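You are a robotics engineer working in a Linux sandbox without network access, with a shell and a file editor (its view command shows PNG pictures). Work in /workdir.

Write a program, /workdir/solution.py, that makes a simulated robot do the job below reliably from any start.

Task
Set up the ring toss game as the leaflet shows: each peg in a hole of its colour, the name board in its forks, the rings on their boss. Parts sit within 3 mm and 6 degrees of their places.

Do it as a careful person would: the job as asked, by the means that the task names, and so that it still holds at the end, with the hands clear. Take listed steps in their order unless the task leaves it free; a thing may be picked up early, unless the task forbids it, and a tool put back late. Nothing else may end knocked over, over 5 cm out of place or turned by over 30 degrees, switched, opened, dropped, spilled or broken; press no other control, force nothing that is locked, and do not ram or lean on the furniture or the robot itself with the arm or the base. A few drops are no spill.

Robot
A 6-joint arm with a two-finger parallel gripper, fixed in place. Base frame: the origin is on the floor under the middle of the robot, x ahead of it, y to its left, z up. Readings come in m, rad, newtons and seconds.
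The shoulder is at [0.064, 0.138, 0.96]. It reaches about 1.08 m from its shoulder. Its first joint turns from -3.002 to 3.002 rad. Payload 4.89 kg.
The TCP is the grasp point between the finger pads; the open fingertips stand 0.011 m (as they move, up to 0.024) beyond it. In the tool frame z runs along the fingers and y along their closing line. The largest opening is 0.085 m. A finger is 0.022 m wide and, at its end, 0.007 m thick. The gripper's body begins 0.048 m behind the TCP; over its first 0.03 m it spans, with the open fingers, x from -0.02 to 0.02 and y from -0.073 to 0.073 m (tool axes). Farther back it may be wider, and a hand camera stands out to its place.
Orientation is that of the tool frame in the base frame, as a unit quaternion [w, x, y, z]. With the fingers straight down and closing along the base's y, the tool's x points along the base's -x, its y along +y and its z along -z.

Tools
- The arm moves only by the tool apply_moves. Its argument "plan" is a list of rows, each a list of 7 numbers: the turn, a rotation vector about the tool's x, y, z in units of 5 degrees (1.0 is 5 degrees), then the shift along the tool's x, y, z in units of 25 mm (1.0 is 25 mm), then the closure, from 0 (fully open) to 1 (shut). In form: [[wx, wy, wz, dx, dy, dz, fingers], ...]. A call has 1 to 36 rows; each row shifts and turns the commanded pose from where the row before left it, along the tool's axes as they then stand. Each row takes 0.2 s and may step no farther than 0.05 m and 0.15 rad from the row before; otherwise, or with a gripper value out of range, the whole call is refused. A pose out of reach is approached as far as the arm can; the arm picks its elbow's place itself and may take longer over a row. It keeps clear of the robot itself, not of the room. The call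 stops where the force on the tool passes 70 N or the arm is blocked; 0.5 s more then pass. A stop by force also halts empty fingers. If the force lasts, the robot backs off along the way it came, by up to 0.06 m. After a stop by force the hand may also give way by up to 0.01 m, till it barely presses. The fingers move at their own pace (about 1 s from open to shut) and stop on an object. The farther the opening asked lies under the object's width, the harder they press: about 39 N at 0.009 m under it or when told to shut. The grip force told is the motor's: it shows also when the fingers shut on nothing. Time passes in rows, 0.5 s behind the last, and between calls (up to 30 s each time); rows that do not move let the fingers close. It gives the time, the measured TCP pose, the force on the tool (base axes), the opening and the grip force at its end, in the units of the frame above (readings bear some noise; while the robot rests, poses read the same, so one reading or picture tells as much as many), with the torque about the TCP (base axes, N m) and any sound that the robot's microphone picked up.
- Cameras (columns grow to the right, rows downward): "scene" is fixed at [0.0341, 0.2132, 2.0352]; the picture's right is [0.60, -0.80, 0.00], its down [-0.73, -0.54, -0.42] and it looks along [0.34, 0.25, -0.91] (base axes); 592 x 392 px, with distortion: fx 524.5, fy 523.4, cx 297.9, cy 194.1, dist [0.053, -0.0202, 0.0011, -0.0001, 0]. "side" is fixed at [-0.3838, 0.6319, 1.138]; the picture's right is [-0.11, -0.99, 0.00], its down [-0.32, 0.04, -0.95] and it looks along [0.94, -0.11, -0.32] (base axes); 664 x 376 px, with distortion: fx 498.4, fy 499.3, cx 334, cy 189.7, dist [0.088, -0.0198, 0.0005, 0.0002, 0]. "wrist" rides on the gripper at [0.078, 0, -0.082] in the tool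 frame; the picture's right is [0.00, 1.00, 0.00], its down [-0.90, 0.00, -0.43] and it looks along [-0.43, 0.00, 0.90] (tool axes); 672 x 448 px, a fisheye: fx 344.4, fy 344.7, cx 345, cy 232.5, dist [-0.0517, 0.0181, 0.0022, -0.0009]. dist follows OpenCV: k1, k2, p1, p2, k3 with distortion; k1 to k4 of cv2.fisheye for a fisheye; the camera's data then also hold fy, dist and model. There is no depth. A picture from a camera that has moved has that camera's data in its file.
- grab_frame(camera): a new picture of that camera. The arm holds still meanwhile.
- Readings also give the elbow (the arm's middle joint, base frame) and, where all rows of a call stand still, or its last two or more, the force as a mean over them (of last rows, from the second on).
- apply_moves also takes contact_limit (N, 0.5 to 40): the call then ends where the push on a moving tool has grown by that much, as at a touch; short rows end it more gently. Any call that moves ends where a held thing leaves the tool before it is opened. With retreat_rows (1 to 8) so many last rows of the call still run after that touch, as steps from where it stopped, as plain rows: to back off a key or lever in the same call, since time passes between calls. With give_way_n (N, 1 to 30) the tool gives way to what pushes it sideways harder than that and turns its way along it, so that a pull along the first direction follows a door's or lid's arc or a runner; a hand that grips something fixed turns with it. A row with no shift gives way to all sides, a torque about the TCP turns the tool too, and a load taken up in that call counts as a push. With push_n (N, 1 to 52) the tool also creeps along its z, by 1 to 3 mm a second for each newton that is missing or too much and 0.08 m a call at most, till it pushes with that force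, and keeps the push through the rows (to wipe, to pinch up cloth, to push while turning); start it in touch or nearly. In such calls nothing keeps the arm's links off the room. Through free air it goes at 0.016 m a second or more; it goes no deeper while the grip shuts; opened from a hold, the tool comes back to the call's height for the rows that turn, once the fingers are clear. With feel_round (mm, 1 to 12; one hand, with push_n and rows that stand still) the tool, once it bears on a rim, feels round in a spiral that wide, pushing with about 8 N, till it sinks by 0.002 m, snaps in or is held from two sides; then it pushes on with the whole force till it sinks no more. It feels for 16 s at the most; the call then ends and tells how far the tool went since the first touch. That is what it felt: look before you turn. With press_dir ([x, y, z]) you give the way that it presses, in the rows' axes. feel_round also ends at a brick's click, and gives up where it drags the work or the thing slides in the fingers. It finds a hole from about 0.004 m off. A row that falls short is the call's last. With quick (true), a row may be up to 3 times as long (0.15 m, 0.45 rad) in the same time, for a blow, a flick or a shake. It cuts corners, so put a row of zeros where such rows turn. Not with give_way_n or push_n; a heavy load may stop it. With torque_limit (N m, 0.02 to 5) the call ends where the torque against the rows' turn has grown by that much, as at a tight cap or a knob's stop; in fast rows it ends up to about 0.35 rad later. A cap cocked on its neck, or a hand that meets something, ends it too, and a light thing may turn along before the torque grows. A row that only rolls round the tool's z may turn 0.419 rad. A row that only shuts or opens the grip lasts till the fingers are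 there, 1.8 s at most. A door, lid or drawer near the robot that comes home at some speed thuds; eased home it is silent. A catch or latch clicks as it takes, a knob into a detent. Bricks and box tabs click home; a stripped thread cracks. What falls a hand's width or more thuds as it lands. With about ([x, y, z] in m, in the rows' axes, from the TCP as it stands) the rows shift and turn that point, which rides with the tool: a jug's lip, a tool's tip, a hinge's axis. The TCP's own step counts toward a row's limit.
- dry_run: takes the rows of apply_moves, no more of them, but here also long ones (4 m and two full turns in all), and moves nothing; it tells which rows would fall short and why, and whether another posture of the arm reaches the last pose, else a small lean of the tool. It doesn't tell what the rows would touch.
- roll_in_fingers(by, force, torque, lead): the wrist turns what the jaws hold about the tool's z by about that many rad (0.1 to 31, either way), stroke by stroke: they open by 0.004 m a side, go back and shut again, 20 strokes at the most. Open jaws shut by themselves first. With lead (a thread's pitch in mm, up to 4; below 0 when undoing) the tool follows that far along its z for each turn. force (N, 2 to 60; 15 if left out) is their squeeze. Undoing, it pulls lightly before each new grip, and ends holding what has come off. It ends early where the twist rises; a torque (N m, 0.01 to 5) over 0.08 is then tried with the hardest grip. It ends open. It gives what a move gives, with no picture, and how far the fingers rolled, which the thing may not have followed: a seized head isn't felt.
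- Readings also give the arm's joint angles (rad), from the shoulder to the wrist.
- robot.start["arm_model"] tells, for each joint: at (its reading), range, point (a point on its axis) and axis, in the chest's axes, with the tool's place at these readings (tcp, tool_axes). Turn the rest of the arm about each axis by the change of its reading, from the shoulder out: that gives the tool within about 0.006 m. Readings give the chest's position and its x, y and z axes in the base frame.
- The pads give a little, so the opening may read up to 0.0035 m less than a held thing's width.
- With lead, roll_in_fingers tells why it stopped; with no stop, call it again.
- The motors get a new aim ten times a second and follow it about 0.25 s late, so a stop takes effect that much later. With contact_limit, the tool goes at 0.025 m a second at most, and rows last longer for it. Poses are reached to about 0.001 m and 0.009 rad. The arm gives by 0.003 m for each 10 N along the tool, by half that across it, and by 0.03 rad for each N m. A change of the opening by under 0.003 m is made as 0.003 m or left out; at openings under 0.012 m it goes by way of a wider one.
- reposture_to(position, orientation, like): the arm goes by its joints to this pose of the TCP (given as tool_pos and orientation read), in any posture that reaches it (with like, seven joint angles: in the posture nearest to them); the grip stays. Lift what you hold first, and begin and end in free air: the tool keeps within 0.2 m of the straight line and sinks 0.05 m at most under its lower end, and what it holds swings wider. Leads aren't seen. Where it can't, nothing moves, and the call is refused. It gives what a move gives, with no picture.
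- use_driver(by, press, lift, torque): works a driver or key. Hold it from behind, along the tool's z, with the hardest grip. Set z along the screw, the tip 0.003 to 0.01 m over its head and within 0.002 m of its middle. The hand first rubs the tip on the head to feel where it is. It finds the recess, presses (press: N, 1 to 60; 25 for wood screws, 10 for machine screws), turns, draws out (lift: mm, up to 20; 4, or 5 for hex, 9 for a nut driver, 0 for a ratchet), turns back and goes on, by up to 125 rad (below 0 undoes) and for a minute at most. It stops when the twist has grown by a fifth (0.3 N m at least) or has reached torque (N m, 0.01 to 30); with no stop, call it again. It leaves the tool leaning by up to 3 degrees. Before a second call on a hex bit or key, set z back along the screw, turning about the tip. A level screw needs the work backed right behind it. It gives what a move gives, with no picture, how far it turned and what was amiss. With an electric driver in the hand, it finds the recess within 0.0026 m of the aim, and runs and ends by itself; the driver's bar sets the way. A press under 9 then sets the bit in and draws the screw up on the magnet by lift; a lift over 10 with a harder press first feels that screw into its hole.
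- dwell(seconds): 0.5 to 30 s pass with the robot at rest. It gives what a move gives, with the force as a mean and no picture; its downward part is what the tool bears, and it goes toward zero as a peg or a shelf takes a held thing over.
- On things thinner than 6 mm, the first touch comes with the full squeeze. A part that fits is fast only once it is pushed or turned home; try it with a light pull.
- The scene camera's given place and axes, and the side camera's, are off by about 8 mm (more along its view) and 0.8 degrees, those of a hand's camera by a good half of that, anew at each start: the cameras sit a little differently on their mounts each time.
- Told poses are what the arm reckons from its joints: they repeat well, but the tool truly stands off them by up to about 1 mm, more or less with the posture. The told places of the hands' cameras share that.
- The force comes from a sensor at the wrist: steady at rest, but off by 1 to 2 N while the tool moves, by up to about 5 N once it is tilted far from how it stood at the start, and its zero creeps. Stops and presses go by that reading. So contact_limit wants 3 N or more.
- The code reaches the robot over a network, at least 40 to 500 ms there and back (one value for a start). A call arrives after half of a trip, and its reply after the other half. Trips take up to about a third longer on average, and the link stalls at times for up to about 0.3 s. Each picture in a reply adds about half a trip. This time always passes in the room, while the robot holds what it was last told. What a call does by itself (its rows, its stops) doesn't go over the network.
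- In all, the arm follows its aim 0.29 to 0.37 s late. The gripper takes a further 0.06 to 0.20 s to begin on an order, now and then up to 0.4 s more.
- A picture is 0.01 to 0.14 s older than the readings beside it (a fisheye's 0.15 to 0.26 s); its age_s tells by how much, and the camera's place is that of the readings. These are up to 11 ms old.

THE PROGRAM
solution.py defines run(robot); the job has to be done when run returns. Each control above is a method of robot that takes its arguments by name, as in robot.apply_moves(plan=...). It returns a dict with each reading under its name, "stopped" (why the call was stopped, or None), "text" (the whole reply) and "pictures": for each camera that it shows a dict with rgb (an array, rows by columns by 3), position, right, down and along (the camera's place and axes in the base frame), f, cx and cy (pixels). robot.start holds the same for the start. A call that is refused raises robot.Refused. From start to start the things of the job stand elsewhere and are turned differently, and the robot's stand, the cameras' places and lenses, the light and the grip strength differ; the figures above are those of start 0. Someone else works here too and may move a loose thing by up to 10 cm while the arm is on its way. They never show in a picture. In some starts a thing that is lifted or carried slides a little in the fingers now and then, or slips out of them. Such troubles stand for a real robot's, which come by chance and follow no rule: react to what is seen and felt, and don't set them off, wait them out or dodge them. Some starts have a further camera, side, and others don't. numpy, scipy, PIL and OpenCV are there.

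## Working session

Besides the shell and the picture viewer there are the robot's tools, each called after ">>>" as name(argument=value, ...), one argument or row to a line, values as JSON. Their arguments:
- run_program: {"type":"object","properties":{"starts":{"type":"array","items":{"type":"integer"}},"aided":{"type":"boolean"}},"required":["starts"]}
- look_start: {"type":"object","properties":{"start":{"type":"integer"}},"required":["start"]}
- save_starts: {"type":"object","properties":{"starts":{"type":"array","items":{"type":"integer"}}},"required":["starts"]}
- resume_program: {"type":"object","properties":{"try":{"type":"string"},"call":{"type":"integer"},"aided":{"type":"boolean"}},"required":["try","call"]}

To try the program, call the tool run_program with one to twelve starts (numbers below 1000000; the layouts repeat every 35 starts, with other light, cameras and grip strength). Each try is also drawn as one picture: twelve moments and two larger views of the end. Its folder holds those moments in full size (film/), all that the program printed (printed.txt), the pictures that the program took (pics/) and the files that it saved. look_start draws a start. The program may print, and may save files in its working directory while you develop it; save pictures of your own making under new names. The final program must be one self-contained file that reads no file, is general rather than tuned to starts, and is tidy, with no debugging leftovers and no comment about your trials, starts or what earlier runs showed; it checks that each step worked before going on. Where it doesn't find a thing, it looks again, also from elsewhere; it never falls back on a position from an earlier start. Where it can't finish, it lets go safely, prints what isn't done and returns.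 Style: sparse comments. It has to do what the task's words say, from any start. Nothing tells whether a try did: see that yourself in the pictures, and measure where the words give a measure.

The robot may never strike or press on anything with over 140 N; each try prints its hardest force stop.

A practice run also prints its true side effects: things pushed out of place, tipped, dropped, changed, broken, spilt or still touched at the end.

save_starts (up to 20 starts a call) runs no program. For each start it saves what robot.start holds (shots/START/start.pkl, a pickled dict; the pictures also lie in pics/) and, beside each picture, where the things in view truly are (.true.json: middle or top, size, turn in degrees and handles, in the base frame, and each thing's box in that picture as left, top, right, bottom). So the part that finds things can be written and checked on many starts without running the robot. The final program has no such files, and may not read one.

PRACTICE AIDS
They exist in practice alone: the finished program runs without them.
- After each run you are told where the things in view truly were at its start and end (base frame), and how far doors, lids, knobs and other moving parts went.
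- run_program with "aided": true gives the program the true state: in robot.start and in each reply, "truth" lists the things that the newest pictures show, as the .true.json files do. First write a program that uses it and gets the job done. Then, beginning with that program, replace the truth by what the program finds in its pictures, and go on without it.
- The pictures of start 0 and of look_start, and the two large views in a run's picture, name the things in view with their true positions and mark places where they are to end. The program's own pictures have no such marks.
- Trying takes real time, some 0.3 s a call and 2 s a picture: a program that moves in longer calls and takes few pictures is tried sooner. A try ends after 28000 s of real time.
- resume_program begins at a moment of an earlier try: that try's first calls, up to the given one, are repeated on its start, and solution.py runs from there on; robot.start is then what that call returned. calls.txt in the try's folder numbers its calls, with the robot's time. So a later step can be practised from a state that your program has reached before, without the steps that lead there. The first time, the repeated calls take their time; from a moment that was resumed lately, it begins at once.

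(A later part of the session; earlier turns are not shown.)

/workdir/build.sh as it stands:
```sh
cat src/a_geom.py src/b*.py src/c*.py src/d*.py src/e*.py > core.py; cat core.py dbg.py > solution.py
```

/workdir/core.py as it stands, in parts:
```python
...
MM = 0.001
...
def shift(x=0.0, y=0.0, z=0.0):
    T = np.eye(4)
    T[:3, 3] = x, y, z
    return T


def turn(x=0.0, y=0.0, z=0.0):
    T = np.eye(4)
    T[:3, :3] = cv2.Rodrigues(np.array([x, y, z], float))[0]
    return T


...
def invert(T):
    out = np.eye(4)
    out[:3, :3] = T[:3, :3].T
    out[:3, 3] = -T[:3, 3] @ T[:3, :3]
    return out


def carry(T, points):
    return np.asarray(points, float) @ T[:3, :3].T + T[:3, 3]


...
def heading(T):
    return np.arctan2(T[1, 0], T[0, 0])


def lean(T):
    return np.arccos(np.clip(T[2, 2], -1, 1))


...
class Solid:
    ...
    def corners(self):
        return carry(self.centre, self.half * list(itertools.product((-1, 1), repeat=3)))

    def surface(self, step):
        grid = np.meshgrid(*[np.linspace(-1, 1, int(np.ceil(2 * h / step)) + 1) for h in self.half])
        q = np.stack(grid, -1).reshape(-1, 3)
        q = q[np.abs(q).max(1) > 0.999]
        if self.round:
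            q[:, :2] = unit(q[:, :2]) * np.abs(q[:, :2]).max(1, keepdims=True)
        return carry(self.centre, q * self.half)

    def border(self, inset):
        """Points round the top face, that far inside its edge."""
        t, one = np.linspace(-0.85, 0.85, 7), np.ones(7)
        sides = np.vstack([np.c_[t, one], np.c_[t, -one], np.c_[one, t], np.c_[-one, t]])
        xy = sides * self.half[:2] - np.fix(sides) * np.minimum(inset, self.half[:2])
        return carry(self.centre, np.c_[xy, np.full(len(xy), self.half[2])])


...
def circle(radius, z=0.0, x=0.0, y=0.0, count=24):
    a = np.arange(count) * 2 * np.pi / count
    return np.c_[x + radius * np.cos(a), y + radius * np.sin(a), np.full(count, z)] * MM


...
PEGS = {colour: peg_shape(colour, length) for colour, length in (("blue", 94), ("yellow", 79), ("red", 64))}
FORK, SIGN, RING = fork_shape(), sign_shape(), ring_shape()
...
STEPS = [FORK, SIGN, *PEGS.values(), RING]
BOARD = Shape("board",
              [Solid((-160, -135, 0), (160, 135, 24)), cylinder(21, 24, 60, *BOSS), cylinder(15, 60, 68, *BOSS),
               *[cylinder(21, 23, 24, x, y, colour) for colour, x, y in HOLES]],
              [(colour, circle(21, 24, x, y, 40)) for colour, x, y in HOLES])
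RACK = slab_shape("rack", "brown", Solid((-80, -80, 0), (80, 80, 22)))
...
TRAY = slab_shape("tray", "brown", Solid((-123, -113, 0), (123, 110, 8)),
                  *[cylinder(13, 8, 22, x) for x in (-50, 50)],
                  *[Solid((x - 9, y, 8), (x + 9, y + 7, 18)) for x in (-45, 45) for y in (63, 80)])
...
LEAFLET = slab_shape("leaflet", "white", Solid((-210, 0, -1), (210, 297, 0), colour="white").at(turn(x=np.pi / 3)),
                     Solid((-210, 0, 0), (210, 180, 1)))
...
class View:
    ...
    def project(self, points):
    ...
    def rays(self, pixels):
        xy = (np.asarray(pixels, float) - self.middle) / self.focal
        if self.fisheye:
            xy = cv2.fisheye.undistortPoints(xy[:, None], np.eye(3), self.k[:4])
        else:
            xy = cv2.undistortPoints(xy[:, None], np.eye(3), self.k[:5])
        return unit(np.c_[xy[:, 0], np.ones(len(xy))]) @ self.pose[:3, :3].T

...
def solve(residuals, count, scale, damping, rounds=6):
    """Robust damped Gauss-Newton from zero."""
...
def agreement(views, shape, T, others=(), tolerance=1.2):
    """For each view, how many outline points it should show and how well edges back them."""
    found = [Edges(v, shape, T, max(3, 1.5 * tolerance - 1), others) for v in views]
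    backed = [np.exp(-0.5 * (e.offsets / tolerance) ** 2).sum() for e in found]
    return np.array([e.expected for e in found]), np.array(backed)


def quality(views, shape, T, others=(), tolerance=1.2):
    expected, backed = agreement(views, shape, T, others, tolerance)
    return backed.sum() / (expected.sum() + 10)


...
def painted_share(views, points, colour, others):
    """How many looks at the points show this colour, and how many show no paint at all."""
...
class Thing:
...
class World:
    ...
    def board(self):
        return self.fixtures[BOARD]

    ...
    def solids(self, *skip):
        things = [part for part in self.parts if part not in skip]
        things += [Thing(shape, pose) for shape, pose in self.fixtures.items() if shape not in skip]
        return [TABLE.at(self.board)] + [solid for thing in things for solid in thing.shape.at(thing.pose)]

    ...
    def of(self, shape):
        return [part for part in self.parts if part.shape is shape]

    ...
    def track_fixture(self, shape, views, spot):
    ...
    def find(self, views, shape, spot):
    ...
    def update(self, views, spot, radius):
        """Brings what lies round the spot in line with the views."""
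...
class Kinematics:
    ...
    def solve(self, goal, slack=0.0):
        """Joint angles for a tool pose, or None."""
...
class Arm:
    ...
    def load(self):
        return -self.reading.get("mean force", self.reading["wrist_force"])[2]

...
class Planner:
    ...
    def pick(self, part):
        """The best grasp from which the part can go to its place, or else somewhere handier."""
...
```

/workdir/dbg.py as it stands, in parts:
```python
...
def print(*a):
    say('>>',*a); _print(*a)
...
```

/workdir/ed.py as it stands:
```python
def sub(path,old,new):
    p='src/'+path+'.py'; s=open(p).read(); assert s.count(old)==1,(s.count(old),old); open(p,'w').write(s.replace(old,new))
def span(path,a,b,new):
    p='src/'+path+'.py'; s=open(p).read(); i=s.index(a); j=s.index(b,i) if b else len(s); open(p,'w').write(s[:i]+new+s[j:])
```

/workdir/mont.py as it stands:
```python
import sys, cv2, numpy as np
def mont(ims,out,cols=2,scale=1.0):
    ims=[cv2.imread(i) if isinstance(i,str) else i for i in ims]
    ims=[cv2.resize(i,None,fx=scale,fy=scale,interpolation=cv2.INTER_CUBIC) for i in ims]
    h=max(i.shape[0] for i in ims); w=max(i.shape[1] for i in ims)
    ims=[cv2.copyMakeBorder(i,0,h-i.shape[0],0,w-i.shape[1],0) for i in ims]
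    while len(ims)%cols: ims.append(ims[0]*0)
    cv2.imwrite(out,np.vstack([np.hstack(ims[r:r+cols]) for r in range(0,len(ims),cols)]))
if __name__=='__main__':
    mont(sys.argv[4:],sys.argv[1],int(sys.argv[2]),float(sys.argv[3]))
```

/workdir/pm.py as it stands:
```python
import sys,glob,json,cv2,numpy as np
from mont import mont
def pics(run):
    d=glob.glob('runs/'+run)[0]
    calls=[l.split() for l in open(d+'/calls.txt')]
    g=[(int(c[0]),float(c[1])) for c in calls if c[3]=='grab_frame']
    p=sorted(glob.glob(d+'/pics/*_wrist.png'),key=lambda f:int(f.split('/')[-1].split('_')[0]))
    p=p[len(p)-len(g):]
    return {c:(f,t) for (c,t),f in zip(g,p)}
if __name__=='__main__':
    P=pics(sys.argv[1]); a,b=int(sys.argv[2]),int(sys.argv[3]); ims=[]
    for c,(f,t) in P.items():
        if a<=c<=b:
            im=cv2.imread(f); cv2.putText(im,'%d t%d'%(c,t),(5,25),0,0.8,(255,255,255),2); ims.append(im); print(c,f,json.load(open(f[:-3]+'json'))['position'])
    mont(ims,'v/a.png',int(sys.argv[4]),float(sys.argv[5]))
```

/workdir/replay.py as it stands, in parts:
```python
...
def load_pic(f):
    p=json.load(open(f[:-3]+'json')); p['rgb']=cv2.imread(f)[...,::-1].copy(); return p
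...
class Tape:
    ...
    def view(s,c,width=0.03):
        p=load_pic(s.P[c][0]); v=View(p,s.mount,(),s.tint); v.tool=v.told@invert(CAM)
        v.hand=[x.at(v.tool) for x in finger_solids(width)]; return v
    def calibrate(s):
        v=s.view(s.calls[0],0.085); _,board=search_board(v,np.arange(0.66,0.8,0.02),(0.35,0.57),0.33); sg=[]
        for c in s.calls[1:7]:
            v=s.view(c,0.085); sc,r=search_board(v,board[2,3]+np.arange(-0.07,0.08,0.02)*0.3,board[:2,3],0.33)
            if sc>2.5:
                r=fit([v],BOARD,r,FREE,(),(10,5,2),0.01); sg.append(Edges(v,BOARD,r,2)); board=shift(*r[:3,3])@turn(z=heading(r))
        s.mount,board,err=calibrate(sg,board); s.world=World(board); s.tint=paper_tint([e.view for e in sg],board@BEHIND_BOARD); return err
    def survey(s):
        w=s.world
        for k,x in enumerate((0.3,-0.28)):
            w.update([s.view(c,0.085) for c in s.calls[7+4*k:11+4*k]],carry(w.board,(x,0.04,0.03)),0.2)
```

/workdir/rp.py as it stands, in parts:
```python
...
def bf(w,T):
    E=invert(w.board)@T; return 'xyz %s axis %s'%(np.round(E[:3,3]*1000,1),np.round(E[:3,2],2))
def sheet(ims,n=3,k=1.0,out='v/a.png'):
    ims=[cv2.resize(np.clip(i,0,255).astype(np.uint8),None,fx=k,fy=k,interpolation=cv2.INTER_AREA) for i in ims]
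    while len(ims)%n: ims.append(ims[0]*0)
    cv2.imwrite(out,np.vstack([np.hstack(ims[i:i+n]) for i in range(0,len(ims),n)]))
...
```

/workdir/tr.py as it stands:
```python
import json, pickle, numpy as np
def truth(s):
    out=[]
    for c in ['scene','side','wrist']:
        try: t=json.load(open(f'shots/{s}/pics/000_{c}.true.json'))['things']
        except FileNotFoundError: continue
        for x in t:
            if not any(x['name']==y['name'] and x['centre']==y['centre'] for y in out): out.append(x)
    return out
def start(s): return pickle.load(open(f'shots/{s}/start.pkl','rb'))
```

View /workdir/v/a.png

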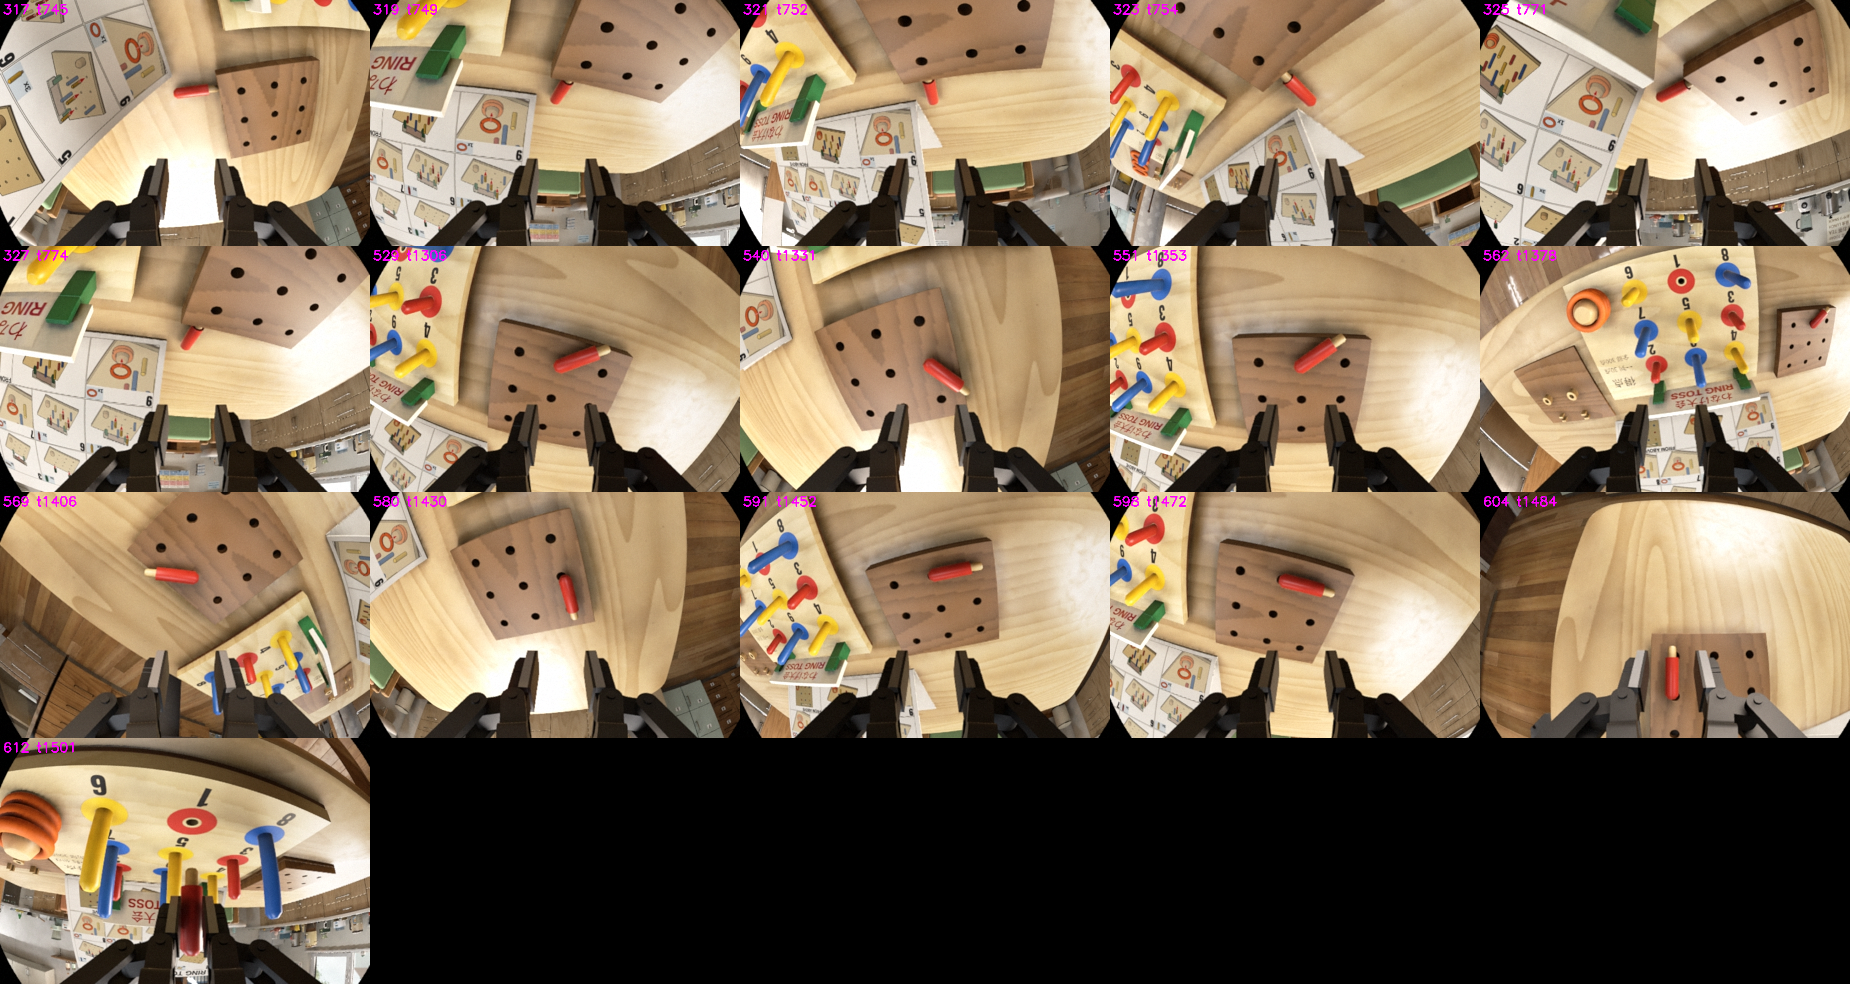

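```bash
cd /workdir && export OMP_NUM_THREADS=1 && cat > t94.py <<'E'
from replay import *
import tr,pickle
t=Tape('046_start1119'); print(t.calibrate(),t.tint); t.survey(); w=t.world
def fx(): print({k.name:(np.round((invert(w.board)@v)[:2,3]*1000),round(np.degrees(heading(invert(w.board)@v)),1),k in w.located) for k,v in w.fixtures.items() if k is not BOARD})
fx(); R=PEGS['red']; print([bf(w,p.pose) for p in w.of(R)])
peg=[p for p in w.of(R) if lean(p.pose)>1][0]
w.parts=[Thing(s,w.board@P) for s in STEPS[:4] for P in s.places]+[Thing(R,w.board@P) for P in R.places[:2]]+w.of(RING)+[peg]
pl=Planner(Kinematics(tr.start(1119%35)),w)
for a in (317,325,333,382):
    cs=[c for c in t.calls if c>=a][:4]
    vs=[t.view(c,0.032) for c in cs]
    w.update(vs,peg.middle,0.02); fx(); print(cs,bf(w,peg.pose),peg in w.parts)
    if a==317:
        im=[]
        for v in vs:
            i=np.ascontiguousarray(v.rgb[...,::-1]).astype(np.uint8)
            for s in (LEAFLET,RACK):
                for p in v.project(carry(w.fixtures[s],np.vstack([x.surface(0.01) for x in s.solids[:1]]))): cv2.circle(i,tuple(np.rint(p).astype(int).tolist()),1,(255,0,255),-1)
            im.append(i)
        sheet(im,4,0.7)
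        pickle.dump(({k.name:v for k,v in w.fixtures.items()},[(p.shape.name,p.pose) for p in w.parts]),open('w1119.pkl','wb'))
    r=pl.pick(peg); print(r and (r[0].cost,r[1].cost))
E
python t94.py
```

```text
0.3147143170470482 0.9946031251217706
{'leaflet': (array([-18., 199.]), np.float64(0.9), True), 'tray': (array([322., 107.]), np.float64(2.3), True), 'rack': (array([-294.,   74.]), np.float64(1.8), True)}
['xyz [-242.7   25.1    8. ] axis [0. 0. 1.]', 'xyz [-342.8   22.     8. ] axis [0. 0. 1.]', 'xyz [-243.6  155.2    8. ] axis [0.07 1.   0.  ]']
{'leaflet': (array([-18., 199.]), np.float64(0.9), True), 'tray': (array([322., 107.]), np.float64(2.3), True), 'rack': (array([-294.,   74.]), np.float64(1.8), True)}
[317, 319, 321, 323] xyz [-243.3  155.2    8. ] axis [0.07 1.   0.  ] True
(1.4, np.float64(0.521050087927115))
{'leaflet': (array([-18., 199.]), np.float64(0.9), True), 'tray': (array([322., 107.]), np.float64(2.3), True), 'rack': (array([-294.,   74.]), np.float64(1.8), True)}
[325, 327, 329, 331] xyz [-243.2  154.8    8. ] axis [0.07 1.   0.  ] True
(1.4, np.float64(0.5071347094105324))
{'leaflet': (array([-18., 199.]), np.float64(0.9), True), 'tray': (array([322., 107.]), np.float64(2.3), True), 'rack': (array([-294.,   74.]), np.float64(1.8), True)}
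[333, 335, 337, 339] xyz [-243.4  154.8    8. ] axis [0.07 1.   0.  ] True
(1.4, np.float64(0.5074080452574019))
{'leaflet': (array([-41., 207.]), np.float64(2.0), True), 'tray': (array([322., 107.]), np.float64(2.3), True), 'rack': (array([-294.,   74.]), np.float64(1.8), True)}
[382, 384, 386, 388] xyz [-243.4  154.8    8. ] axis [0.07 1.   0.  ] True
(1.2, np.float64(0.8737895016838755))
```

View /workdir/v/a.png

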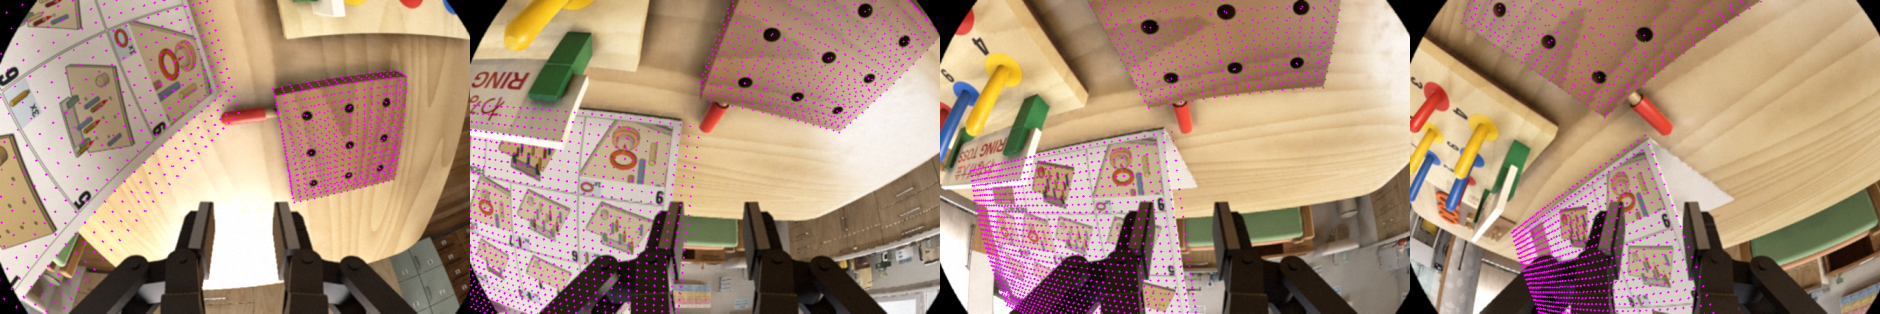

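```bash
cd /workdir && export OMP_NUM_THREADS=1 && cat > t95.py <<'E'
from replay import *
t=Tape('046_start1119'); t.calibrate(); w=t.world
vs=[t.view(c,0.032) for c in (317,319,321,323)]
px=np.array([(218,92),(211,120),(226,129),(238,139)])/0.7
A=np.zeros((3,3)); b=np.zeros(3)
for v,p in zip(vs,px):
    d=v.rays([p])[0]; M=np.eye(3)-np.outer(d,d); A+=M; b+=M@v.eye
P=np.linalg.solve(A,b); print('corner',carry(invert(w.board),P)*1000,[np.round(v.project(P[None])[0]-p,1) for v,p in zip(vs,px)])
def rating(views,T):
    shape=LEAFLET; others=w.solids(shape)[1:]
    e,bk=agreement(views,shape,T,others,2.5); yes,no=painted_share(views,carry(T,shape.solids[0].border(7*MM)),'white',others)
    return np.round([(bk.sum()+20)/(e.sum()+50),(yes+2)/(yes+no+4),e.sum()],2)
for cs in (t.calls[1:7],t.calls[7:11],t.calls[11:15],(317,319,321,323),(382,384,386,388)):
    V=[t.view(c,0.085 if c<40 else 0.032) for c in cs]
    print(cs,[(x,y,rating(V,w.board@shift(x*MM,y*MM)@turn(z=np.radians(a))).tolist()) for x,y,a in ((-18,199,.9),(-41,207,2),(-2,199,1.5),(6,199,1.5))])
sheet([t.view(c,0.085).rgb[...,::-1] for c in t.calls[1:15]],5,0.55)
E
python t95.py; python - <<'E'
import json,glob
f=sorted(glob.glob('/workdir/shots/34/pics/*.true.json'))
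print(f[:1], {x['name'] for g in f for x in (lambda j:j if isinstance(j,list) else j.get('things',[]))(json.load(open(g)))})
E
```

```text
corner [-211.58518661  217.53332372    1.23552452] [array([-1.6,  4.8]), array([-0.3, -0.2]), array([-4.1, -1.6]), array([-0.1, -0.7])]
[4, 6, 8, 10, 12, 14] [(-18, 199, [0.1, 0.3, 729.0]), (-41, 207, [0.06, 0.33, 692.0]), (-2, 199, [0.1, 0.27, 735.0]), (6, 199, [0.13, 0.28, 736.0])]
[17, 19, 21, 23] [(-18, 199, [0.11, 0.45, 250.0]), (-41, 207, [0.08, 0.48, 216.0]), (-2, 199, [0.11, 0.37, 272.0]), (6, 199, [0.14, 0.36, 296.0])]
[26, 28, 30, 32] [(-18, 199, [0.1, 0.15, 476.0]), (-41, 207, [0.07, 0.23, 469.0]), (-2, 199, [0.15, 0.35, 459.0]), (6, 199, [0.06, 0.3, 448.0])]
(317, 319, 321, 323) [(-18, 199, [0.09, 0.33, 667.0]), (-41, 207, [0.06, 0.38, 695.0]), (-2, 199, [0.13, 0.38, 662.0]), (6, 199, [0.22, 0.45, 665.0])]
(382, 384, 386, 388) [(-18, 199, [0.07, 0.35, 374.0]), (-41, 207, [0.08, 0.44, 366.0]), (-2, 199, [0.09, 0.48, 370.0]), (6, 199, [0.11, 0.45, 364.0])]
['/workdir/shots/34/pics/000_scene.true.json'] {'yellow peg', 'ring toss board', 'name board', 'red peg', 'green fork post', 'blue peg', 'orange ring'}
```

View /workdir/v/a.png

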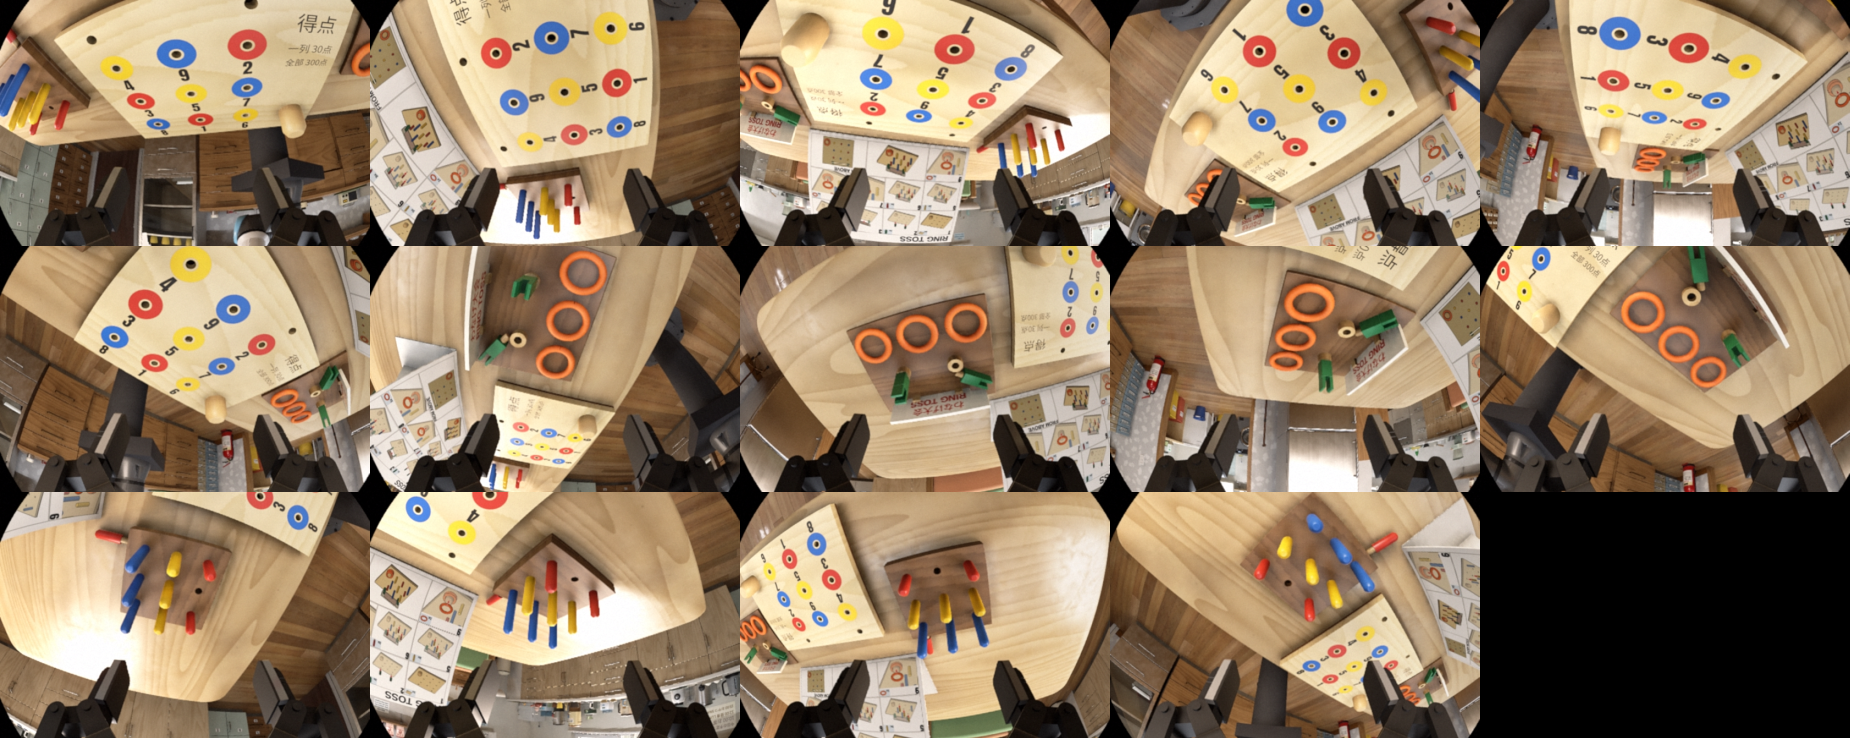

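```bash
cd /workdir && export OMP_NUM_THREADS=1 && cat > t96.py <<'E'
from replay import *
import glob,os,sys,pickle
out={}
for run in sorted(os.path.basename(d) for p in sys.argv[2:] for d in glob.glob('runs/'+p)):
    t=Tape(run); t.calibrate(); w=t.world; s=run[-4:]+' '
    for k,x in enumerate((0.3,-0.28)):
        vs=[t.view(c,0.085) for c in t.calls[7+4*k:11+4*k]]
        for sh in (RACK,TRAY,LEAFLET): w.track_fixture(sh,vs,carry(w.board,(x,0.04,0.03)))
        E=invert(w.board)@w.fixtures[LEAFLET]
        s+=' | %d %s yaw %.1f lean %.1f'%(LEAFLET in w.located,np.round(E[:3,3]*1000).astype(int),np.degrees(heading(E)),np.degrees(lean(E)))
    print(s,flush=True); out[run]={k.name:v for k,v in w.fixtures.items()}
pickle.dump(out,open(sys.argv[1],'wb'))
E
python t96.py l0.pkl '045_*' > o1.txt 2>&1 & python t96.py l1.pkl '046_*' > o2.txt 2>&1; wait; cat o1.txt o2.txt
```

```text
1069  | 1 [-11 178  -5] yaw -0.2 lean 1.7 | 1 [-11 178  -5] yaw -0.2 lean 1.7
1070  | 0 [  0 183   0] yaw -0.0 lean 0.0 | 1 [-94 179  -4] yaw 1.3 lean 1.6
1071  | 1 [ 20 171 -12] yaw 0.4 lean 1.6 | 1 [  6 162 -10] yaw -0.3 lean 2.1
1072  | 1 [ -9 182  -2] yaw -0.8 lean 1.0 | 1 [ -9 178  -5] yaw 0.4 lean 3.0
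1073  | 0 [  0 183   0] yaw -0.0 lean 0.0 | 1 [-96 185   7] yaw -0.7 lean 1.2
1074  | 0 [  0 183   0] yaw 0.0 lean 0.0 | 1 [-112  191   16] yaw -0.9 lean 1.9
1076  | 1 [ -3 197  29] yaw -1.5 lean 1.7 | 1 [ -3 197  29] yaw -1.5 lean 1.7
1077  | 1 [-50 189  15] yaw 0.6 lean 1.3 | 1 [-50 189  15] yaw 0.6 lean 1.3
1078  | 0 [  0 183   0] yaw 0.0 lean 0.0 | 0 [  0 183   0] yaw 0.0 lean 0.0
1079  | 1 [  0 183  -1] yaw -2.6 lean 1.3 | 1 [ -5 181  -3] yaw -1.7 lean 0.2
1100  | 1 [-58 200  27] yaw -0.9 lean 2.3 | 1 [-58 200  27] yaw -0.9 lean 2.3
1103  | 1 [  4 178  -5] yaw 0.5 lean 2.2 | 1 [  4 178  -5] yaw 0.5 lean 2.2
1115  | 0 [  0 183   0] yaw 0.0 lean 0.0 | 1 [-62 191  12] yaw 2.9 lean 4.6
1116  | 1 [-10 182   4] yaw 2.3 lean 1.3 | 1 [-10 182   4] yaw 2.3 lean 1.3
1117  | 0 [  0 183   0] yaw 0.0 lean 0.0 | 0 [  0 183   0] yaw 0.0 lean 0.0
1118  | 1 [ -9 183  -1] yaw -0.1 lean 0.9 | 1 [ -9 183  -1] yaw -0.1 lean 0.9
1119  | 1 [-18 199  26] yaw 0.9 lean 0.8 | 1 [-18 199  26] yaw 0.9 lean 0.8
1120  | 1 [-11 183   3] yaw 2.2 lean 1.6 | 1 [-11 183   3] yaw 2.2 lean 1.6
1121  | 1 [  9 179  -7] yaw 0.2 lean 1.7 | 1 [ -2 180  -7] yaw 0.2 lean 1.8
1122  | 1 [ 47 189   7] yaw -3.5 lean 4.2 | 1 [ 47 189   7] yaw -3.5 lean 4.2
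1123  | 0 [  0 183   0] yaw -0.0 lean 0.0 | 1 [-133  202   30] yaw -5.7 lean 7.3
1124  | 0 [  0 183   0] yaw 0.0 lean 0.0 | 0 [  0 183   0] yaw 0.0 lean 0.0
1125  | 1 [ -7 178  -8] yaw 1.3 lean 0.5 | 1 [-15 176 -12] yaw 0.9 lean 0.7
1126  | 1 [ 53 178  -5] yaw 0.4 lean 1.5 | 1 [ 53 178  -5] yaw 0.4 lean 1.5
```

```bash
cd /workdir && export OMP_NUM_THREADS=1 && cp -r src src_v45 && python - <<'E'
from ed import sub
sub('b4_find','''    """The pose with the best border contrast, within a spread of shifts and turns along the face's axes."""
    random, spread, middle = np.random.default_rng(0), np.array(spread, float), guess @ face.centre
''','''    """The pose with the best border contrast, within a spread of shifts and turns along level axes."""
    random, spread = np.random.default_rng(0), np.array(spread, float)
    middle = shift(*(guess @ face.centre)[:3, 3]) @ turn(z=heading(guess))
''')
sub('b4_find','''        return middle @ steps @ invert(face.centre)
''','''        return middle @ steps @ invert(middle) @ guess
''')
E
sh build.sh; cp good_045.py solution.py
python t96.py l2.pkl '045_*' > o1.txt 2>&1 & python t96.py l3.pkl '046_*' > o2.txt 2>&1; wait; cat o1.txt o2.txt | sed 's/ lean 0.0//g'
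```

```text
1069  | 1 [-13 173   0] yaw 1.2 | 1 [-13 173   0] yaw 1.2
1070  | 0 [  0 183   0] yaw -0.0 | 1 [-96 174   0] yaw 3.3
1071  | 1 [  5 161   0] yaw -2.3 | 1 [  5 161   0] yaw -2.3
1072  | 1 [-11 180   0] yaw -0.2 | 1 [-11 180   0] yaw -0.2
1073  | 0 [  0 183   0] yaw -0.0 | 1 [-106  190    0] yaw -1.4
1074  | 0 [  0 183   0] yaw 0.0 | 1 [-102  203    0] yaw -2.1
1076  | 1 [  7 222   0] yaw -4.8 | 1 [  7 222   0] yaw -4.8
1077  | 0 [  0 183   0] yaw -0.0 | 1 [-73 197   0] yaw 2.4
1078  | 0 [  0 183   0] yaw 0.0 | 1 [-110  212    0] yaw -8.4
1079  | 1 [  0 181   0] yaw -2.4 | 1 [  0 181   0] yaw -2.4
1100  | 0 [  0 183   0] yaw 0.0 | 1 [-76 225   0] yaw -2.4
1103  | 1 [ -7 173   0] yaw -3.0 | 1 [ -7 173   0] yaw -3.0
1115  | 0 [  0 183   0] yaw 0.0 | 1 [-62 200   0] yaw 7.1
1116  | 1 [-14 184   0] yaw 1.3 | 1 [-14 184   0] yaw 1.3
1117  | 0 [  0 183   0] yaw 0.0 | 1 [-96 218   0] yaw -11.3
1118  | 1 [-11 181   0] yaw 0.1 | 1 [-11 181   0] yaw 0.1
1119  | 1 [ -2 228   0] yaw 1.7 | 1 [ -2 228   0] yaw 1.7
1120  | 1 [ -9 185   0] yaw 2.4 | 1 [ -9 185   0] yaw 2.4
1121  | 1 [ -3 172   0] yaw -2.9 | 1 [ -3 172   0] yaw -2.9
1122  | 1 [ 41 193   0] yaw -8.3 | 1 [ 41 193   0] yaw -8.3
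1123  | 0 [  0 183   0] yaw -0.0 | 1 [-131  230    0] yaw -12.6
1124  | 0 [  0 183   0] yaw 0.0 | 1 [-104  214    0] yaw -14.1
1125  | 1 [-15 169   0] yaw 0.2 | 1 [-15 169   0] yaw 0.2
1126  | 1 [ 52 174   0] yaw 2.0 | 1 [ 52 174   0] yaw 2.0
```

```bash
cd /workdir && export OMP_NUM_THREADS=1 && cat > t97.py <<'E'
from replay import *
import pickle,sys
def L(*fs):
    d={}
    for f in fs: d.update(pickle.load(open(f,'rb')))
    return d
old,new=L('l0.pkl','l1.pkl'),L(*sys.argv[1:])
ims=[]
for run in sorted(new):
    f=sorted(glob.glob('runs/'+run+'/pics/*_scene.png'))[0]; v=View(load_pic(f)); K=2
    im=cv2.resize(cv2.imread(f),None,fx=K,fy=K,interpolation=cv2.INTER_CUBIC)
    for d,col in ((old,(255,0,255)),(new,(0,160,0))):
        if run not in d: continue
        P=v.project(carry(d[run]['leaflet'],LEAFLET.solids[0].corners()[1::2][[0,1,3,2]]))*K
        cv2.polylines(im,[np.rint(P).astype(np.int32)],True,col,1,cv2.LINE_AA)
    c=np.rint(v.project(carry(new[run]['board'],[(-0.03,0.24,0.1)]))[0]*K).astype(int)
    im=cv2.copyMakeBorder(im,300,300,300,300,0)[c[1]+300-190:c[1]+300+190,c[0]+300-130:c[0]+300+130].copy()
    cv2.putText(im,run[-4:],(3,16),0,0.6,(255,0,0),2); ims.append(im)
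sheet(ims,8,0.9)
E
python t97.py l2.pkl l3.pkl
```

```text
(no output)
```

View /workdir/v/a.png

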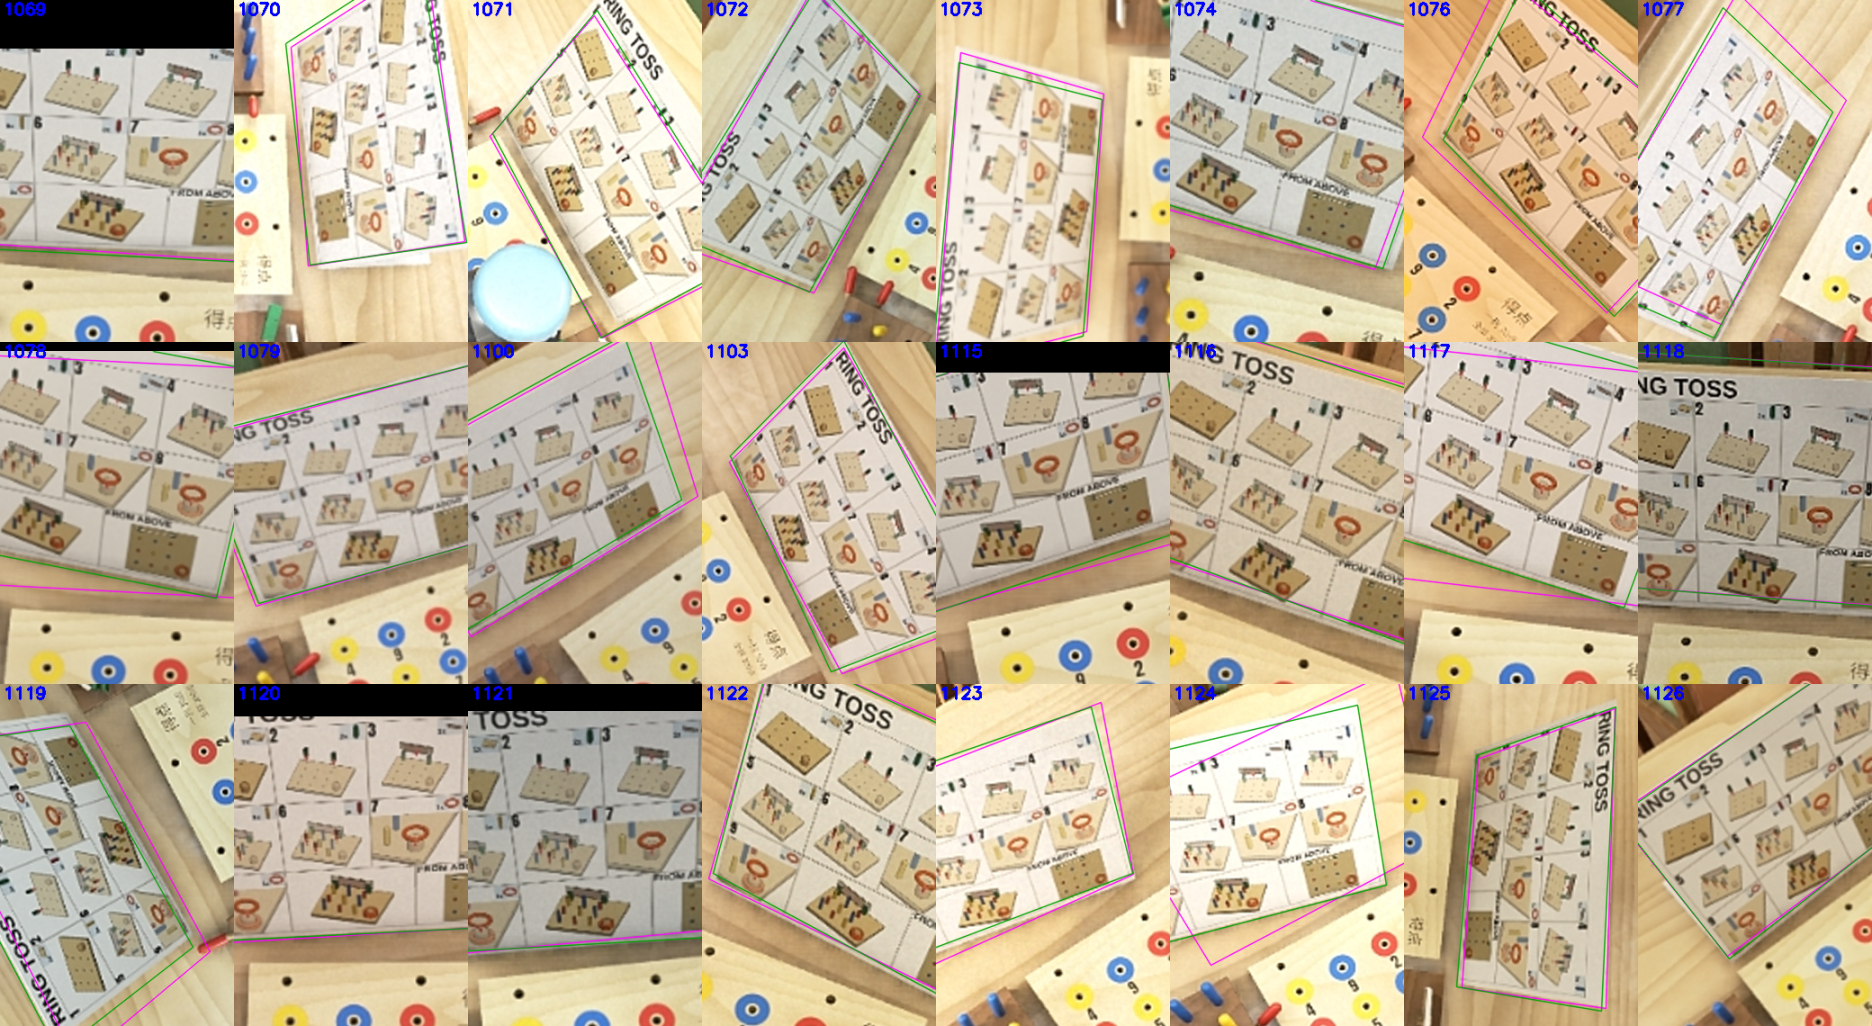

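```bash
cd /workdir && python - <<'E'
import pm,cv2,json
from mont import mont
P=pm.pics('046_start1119'); print([c for c in P if 376<c<520])
pick=[c for c in P if 388<=c<=418]+[c for c in P if 486<=c<=530]
ims=[]
for c in pick[:28]:
    im=cv2.imread(P[c][0]); cv2.putText(im,'%d t%d'%(c,P[c][1]),(5,35),0,1.2,(255,0,255),3); ims.append(im)
mont(ims,'v/a.png',7,0.4)
E
```

```text
[377, 379, 382, 384, 386, 388, 390, 392, 395, 398, 402, 404, 408, 412, 414, 416, 419, 423, 425, 429, 433, 435, 437, 440, 443, 445, 449, 453, 455, 457, 460, 462, 464, 466, 469, 472, 476, 478, 486, 488, 490, 492, 494, 496, 503, 505, 507, 514, 516, 518]
```

View /workdir/v/a.png

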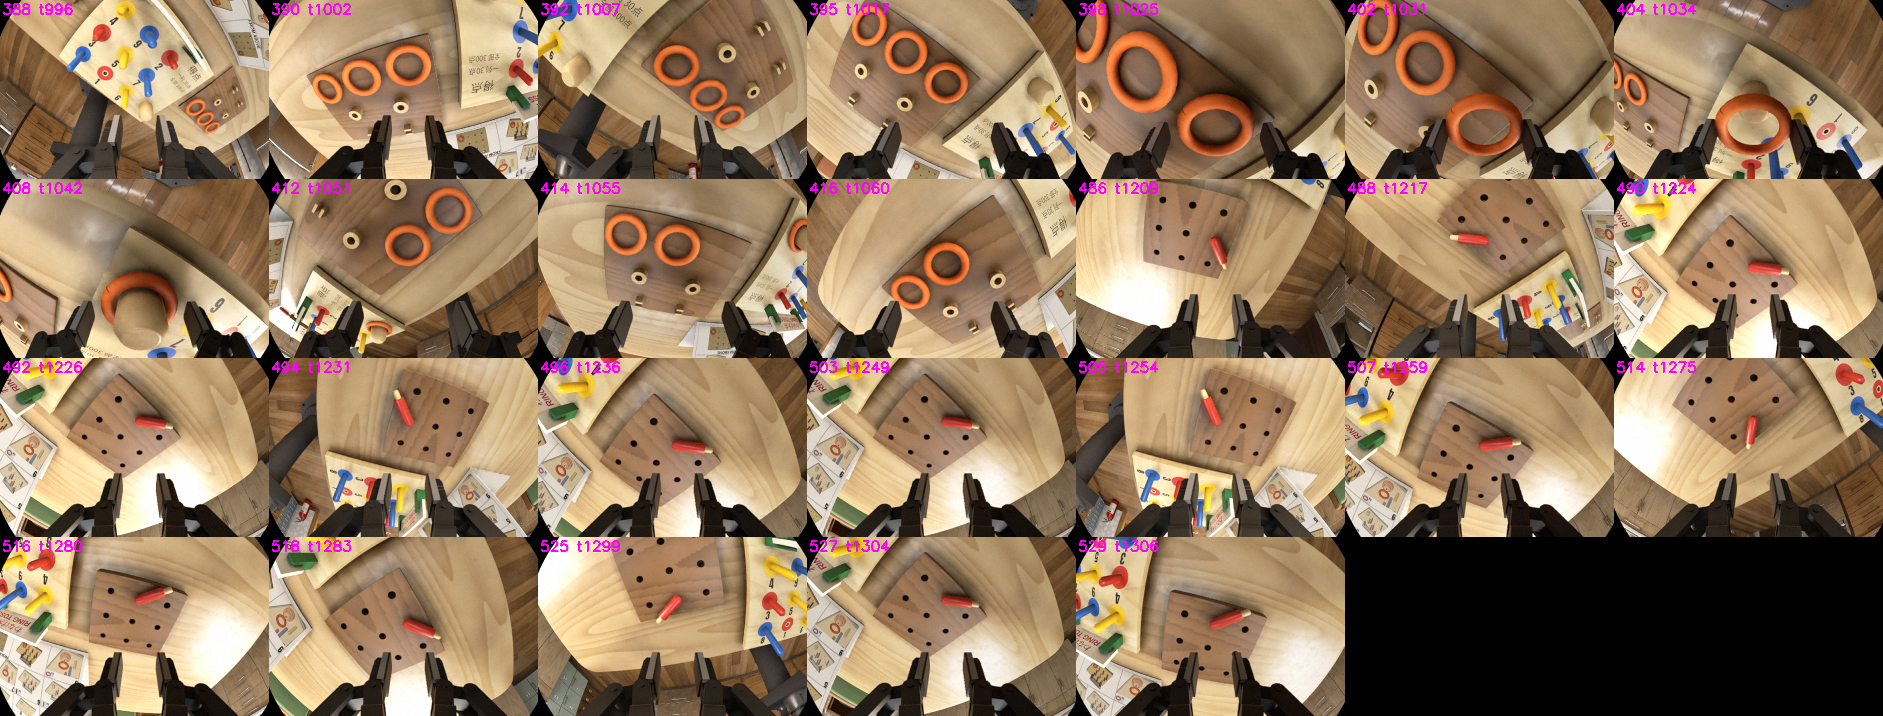

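```bash
cd /workdir && export OMP_NUM_THREADS=1 && cat > t98.py <<'E'
from replay import *
t=Tape('046_start1119'); t.calibrate(); t.survey(); w=t.world; R=PEGS['red']
w.parts=[Thing(s,w.board@P) for s in STEPS[:4] for P in s.places]
spot=carry(w.fixtures[RACK],(0,-0.05,0.03))
for cs in ((486,488,490),(492,494),(503,505),(514,516),(536,538),(567,569,571),(580,582),(591,593),(596,598,600,602)):
    vs=[t.view(c,0.032) for c in cs]; T=w.find(vs,R,spot)
    print(cs,T is not None and (bf(w,T),np.round(carry(invert(w.fixtures[RACK]),carry(T,(0,0,0.06)))*1000),round(quality(vs,R,T,w.solids()),2)))
ims=[]
for c in (460,462,464,466,469,472,476,478,496,574,604,607):
    im=cv2.imread(t.P[c][0]); cv2.putText(im,'%d t%d'%(c,t.P[c][1]),(5,35),0,1.2,(255,0,255),3); ims.append(im)
sheet(ims,6,0.46)
E
python t98.py; sed -n '478,503p' runs/046_start1119/calls.txt | tr '\n' ';'
```

```text
(486, 488, 490) ('xyz [-335.8  -11.5   30. ] axis [0.78 0.63 0.  ]', array([  3., -47.,  30.]), np.float64(0.86))
(492, 494) ('xyz [-335.7  -11.6   30. ] axis [0.77 0.63 0.  ]', array([  3., -47.,  30.]), np.float64(0.81))
(503, 505) ('xyz [-335.6  -11.4   30. ] axis [0.77 0.63 0.  ]', array([  3., -47.,  30.]), np.float64(0.81))
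(514, 516) ('xyz [-336.   -11.4   30. ] axis [0.77 0.63 0.  ]', array([  3., -47.,  30.]), np.float64(0.84))
(536, 538) ('xyz [-336.   -11.5   30. ] axis [0.77 0.63 0.  ]', array([  3., -47.,  30.]), np.float64(0.87))
(567, 569, 571) ('xyz [-336.4  -11.5   30. ] axis [0.78 0.63 0.  ]', array([  3., -47.,  30.]), np.float64(0.85))
(580, 582) ('xyz [-353.5   17.9   30. ] axis [1.   0.03 0.  ]', array([ -1., -54.,  30.]), np.float64(0.88))
(591, 593) ('xyz [-353.6   17.8   30. ] axis [1.   0.03 0.  ]', array([ -1., -54.,  30.]), np.float64(0.88))
(596, 598, 600, 602) ('xyz [-353.9   17.8   30. ] axis [1.   0.03 0.  ]', array([ -2., -54.,  30.]), np.float64(0.87))
478 1193.3 s grab_frame;479 1194.8 s apply_moves;480 1198.6 s apply_moves;481 1199.7 s apply_moves;482 1201.0 s apply_moves;483 1203.2 s apply_moves;484 1204.9 s apply_moves;485 1209.1 s apply_moves;486 1209.2 s grab_frame;487 1217.3 s apply_moves;488 1217.5 s grab_frame;489 1223.9 s apply_moves;490 1224.0 s grab_frame;491 1226.0 s apply_moves;492 1226.2 s grab_frame;493 1231.0 s apply_moves;494 1231.1 s grab_frame;495 1236.0 s apply_moves;496 1236.1 s grab_frame;497 1237.5 s apply_moves;498 1242.8 s apply_moves;499 1243.9 s apply_moves;500 1246.1 s apply_moves;501 1247.8 s apply_moves;502 1249.7 s apply_moves;503 1249.8 s grab_frame;
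```

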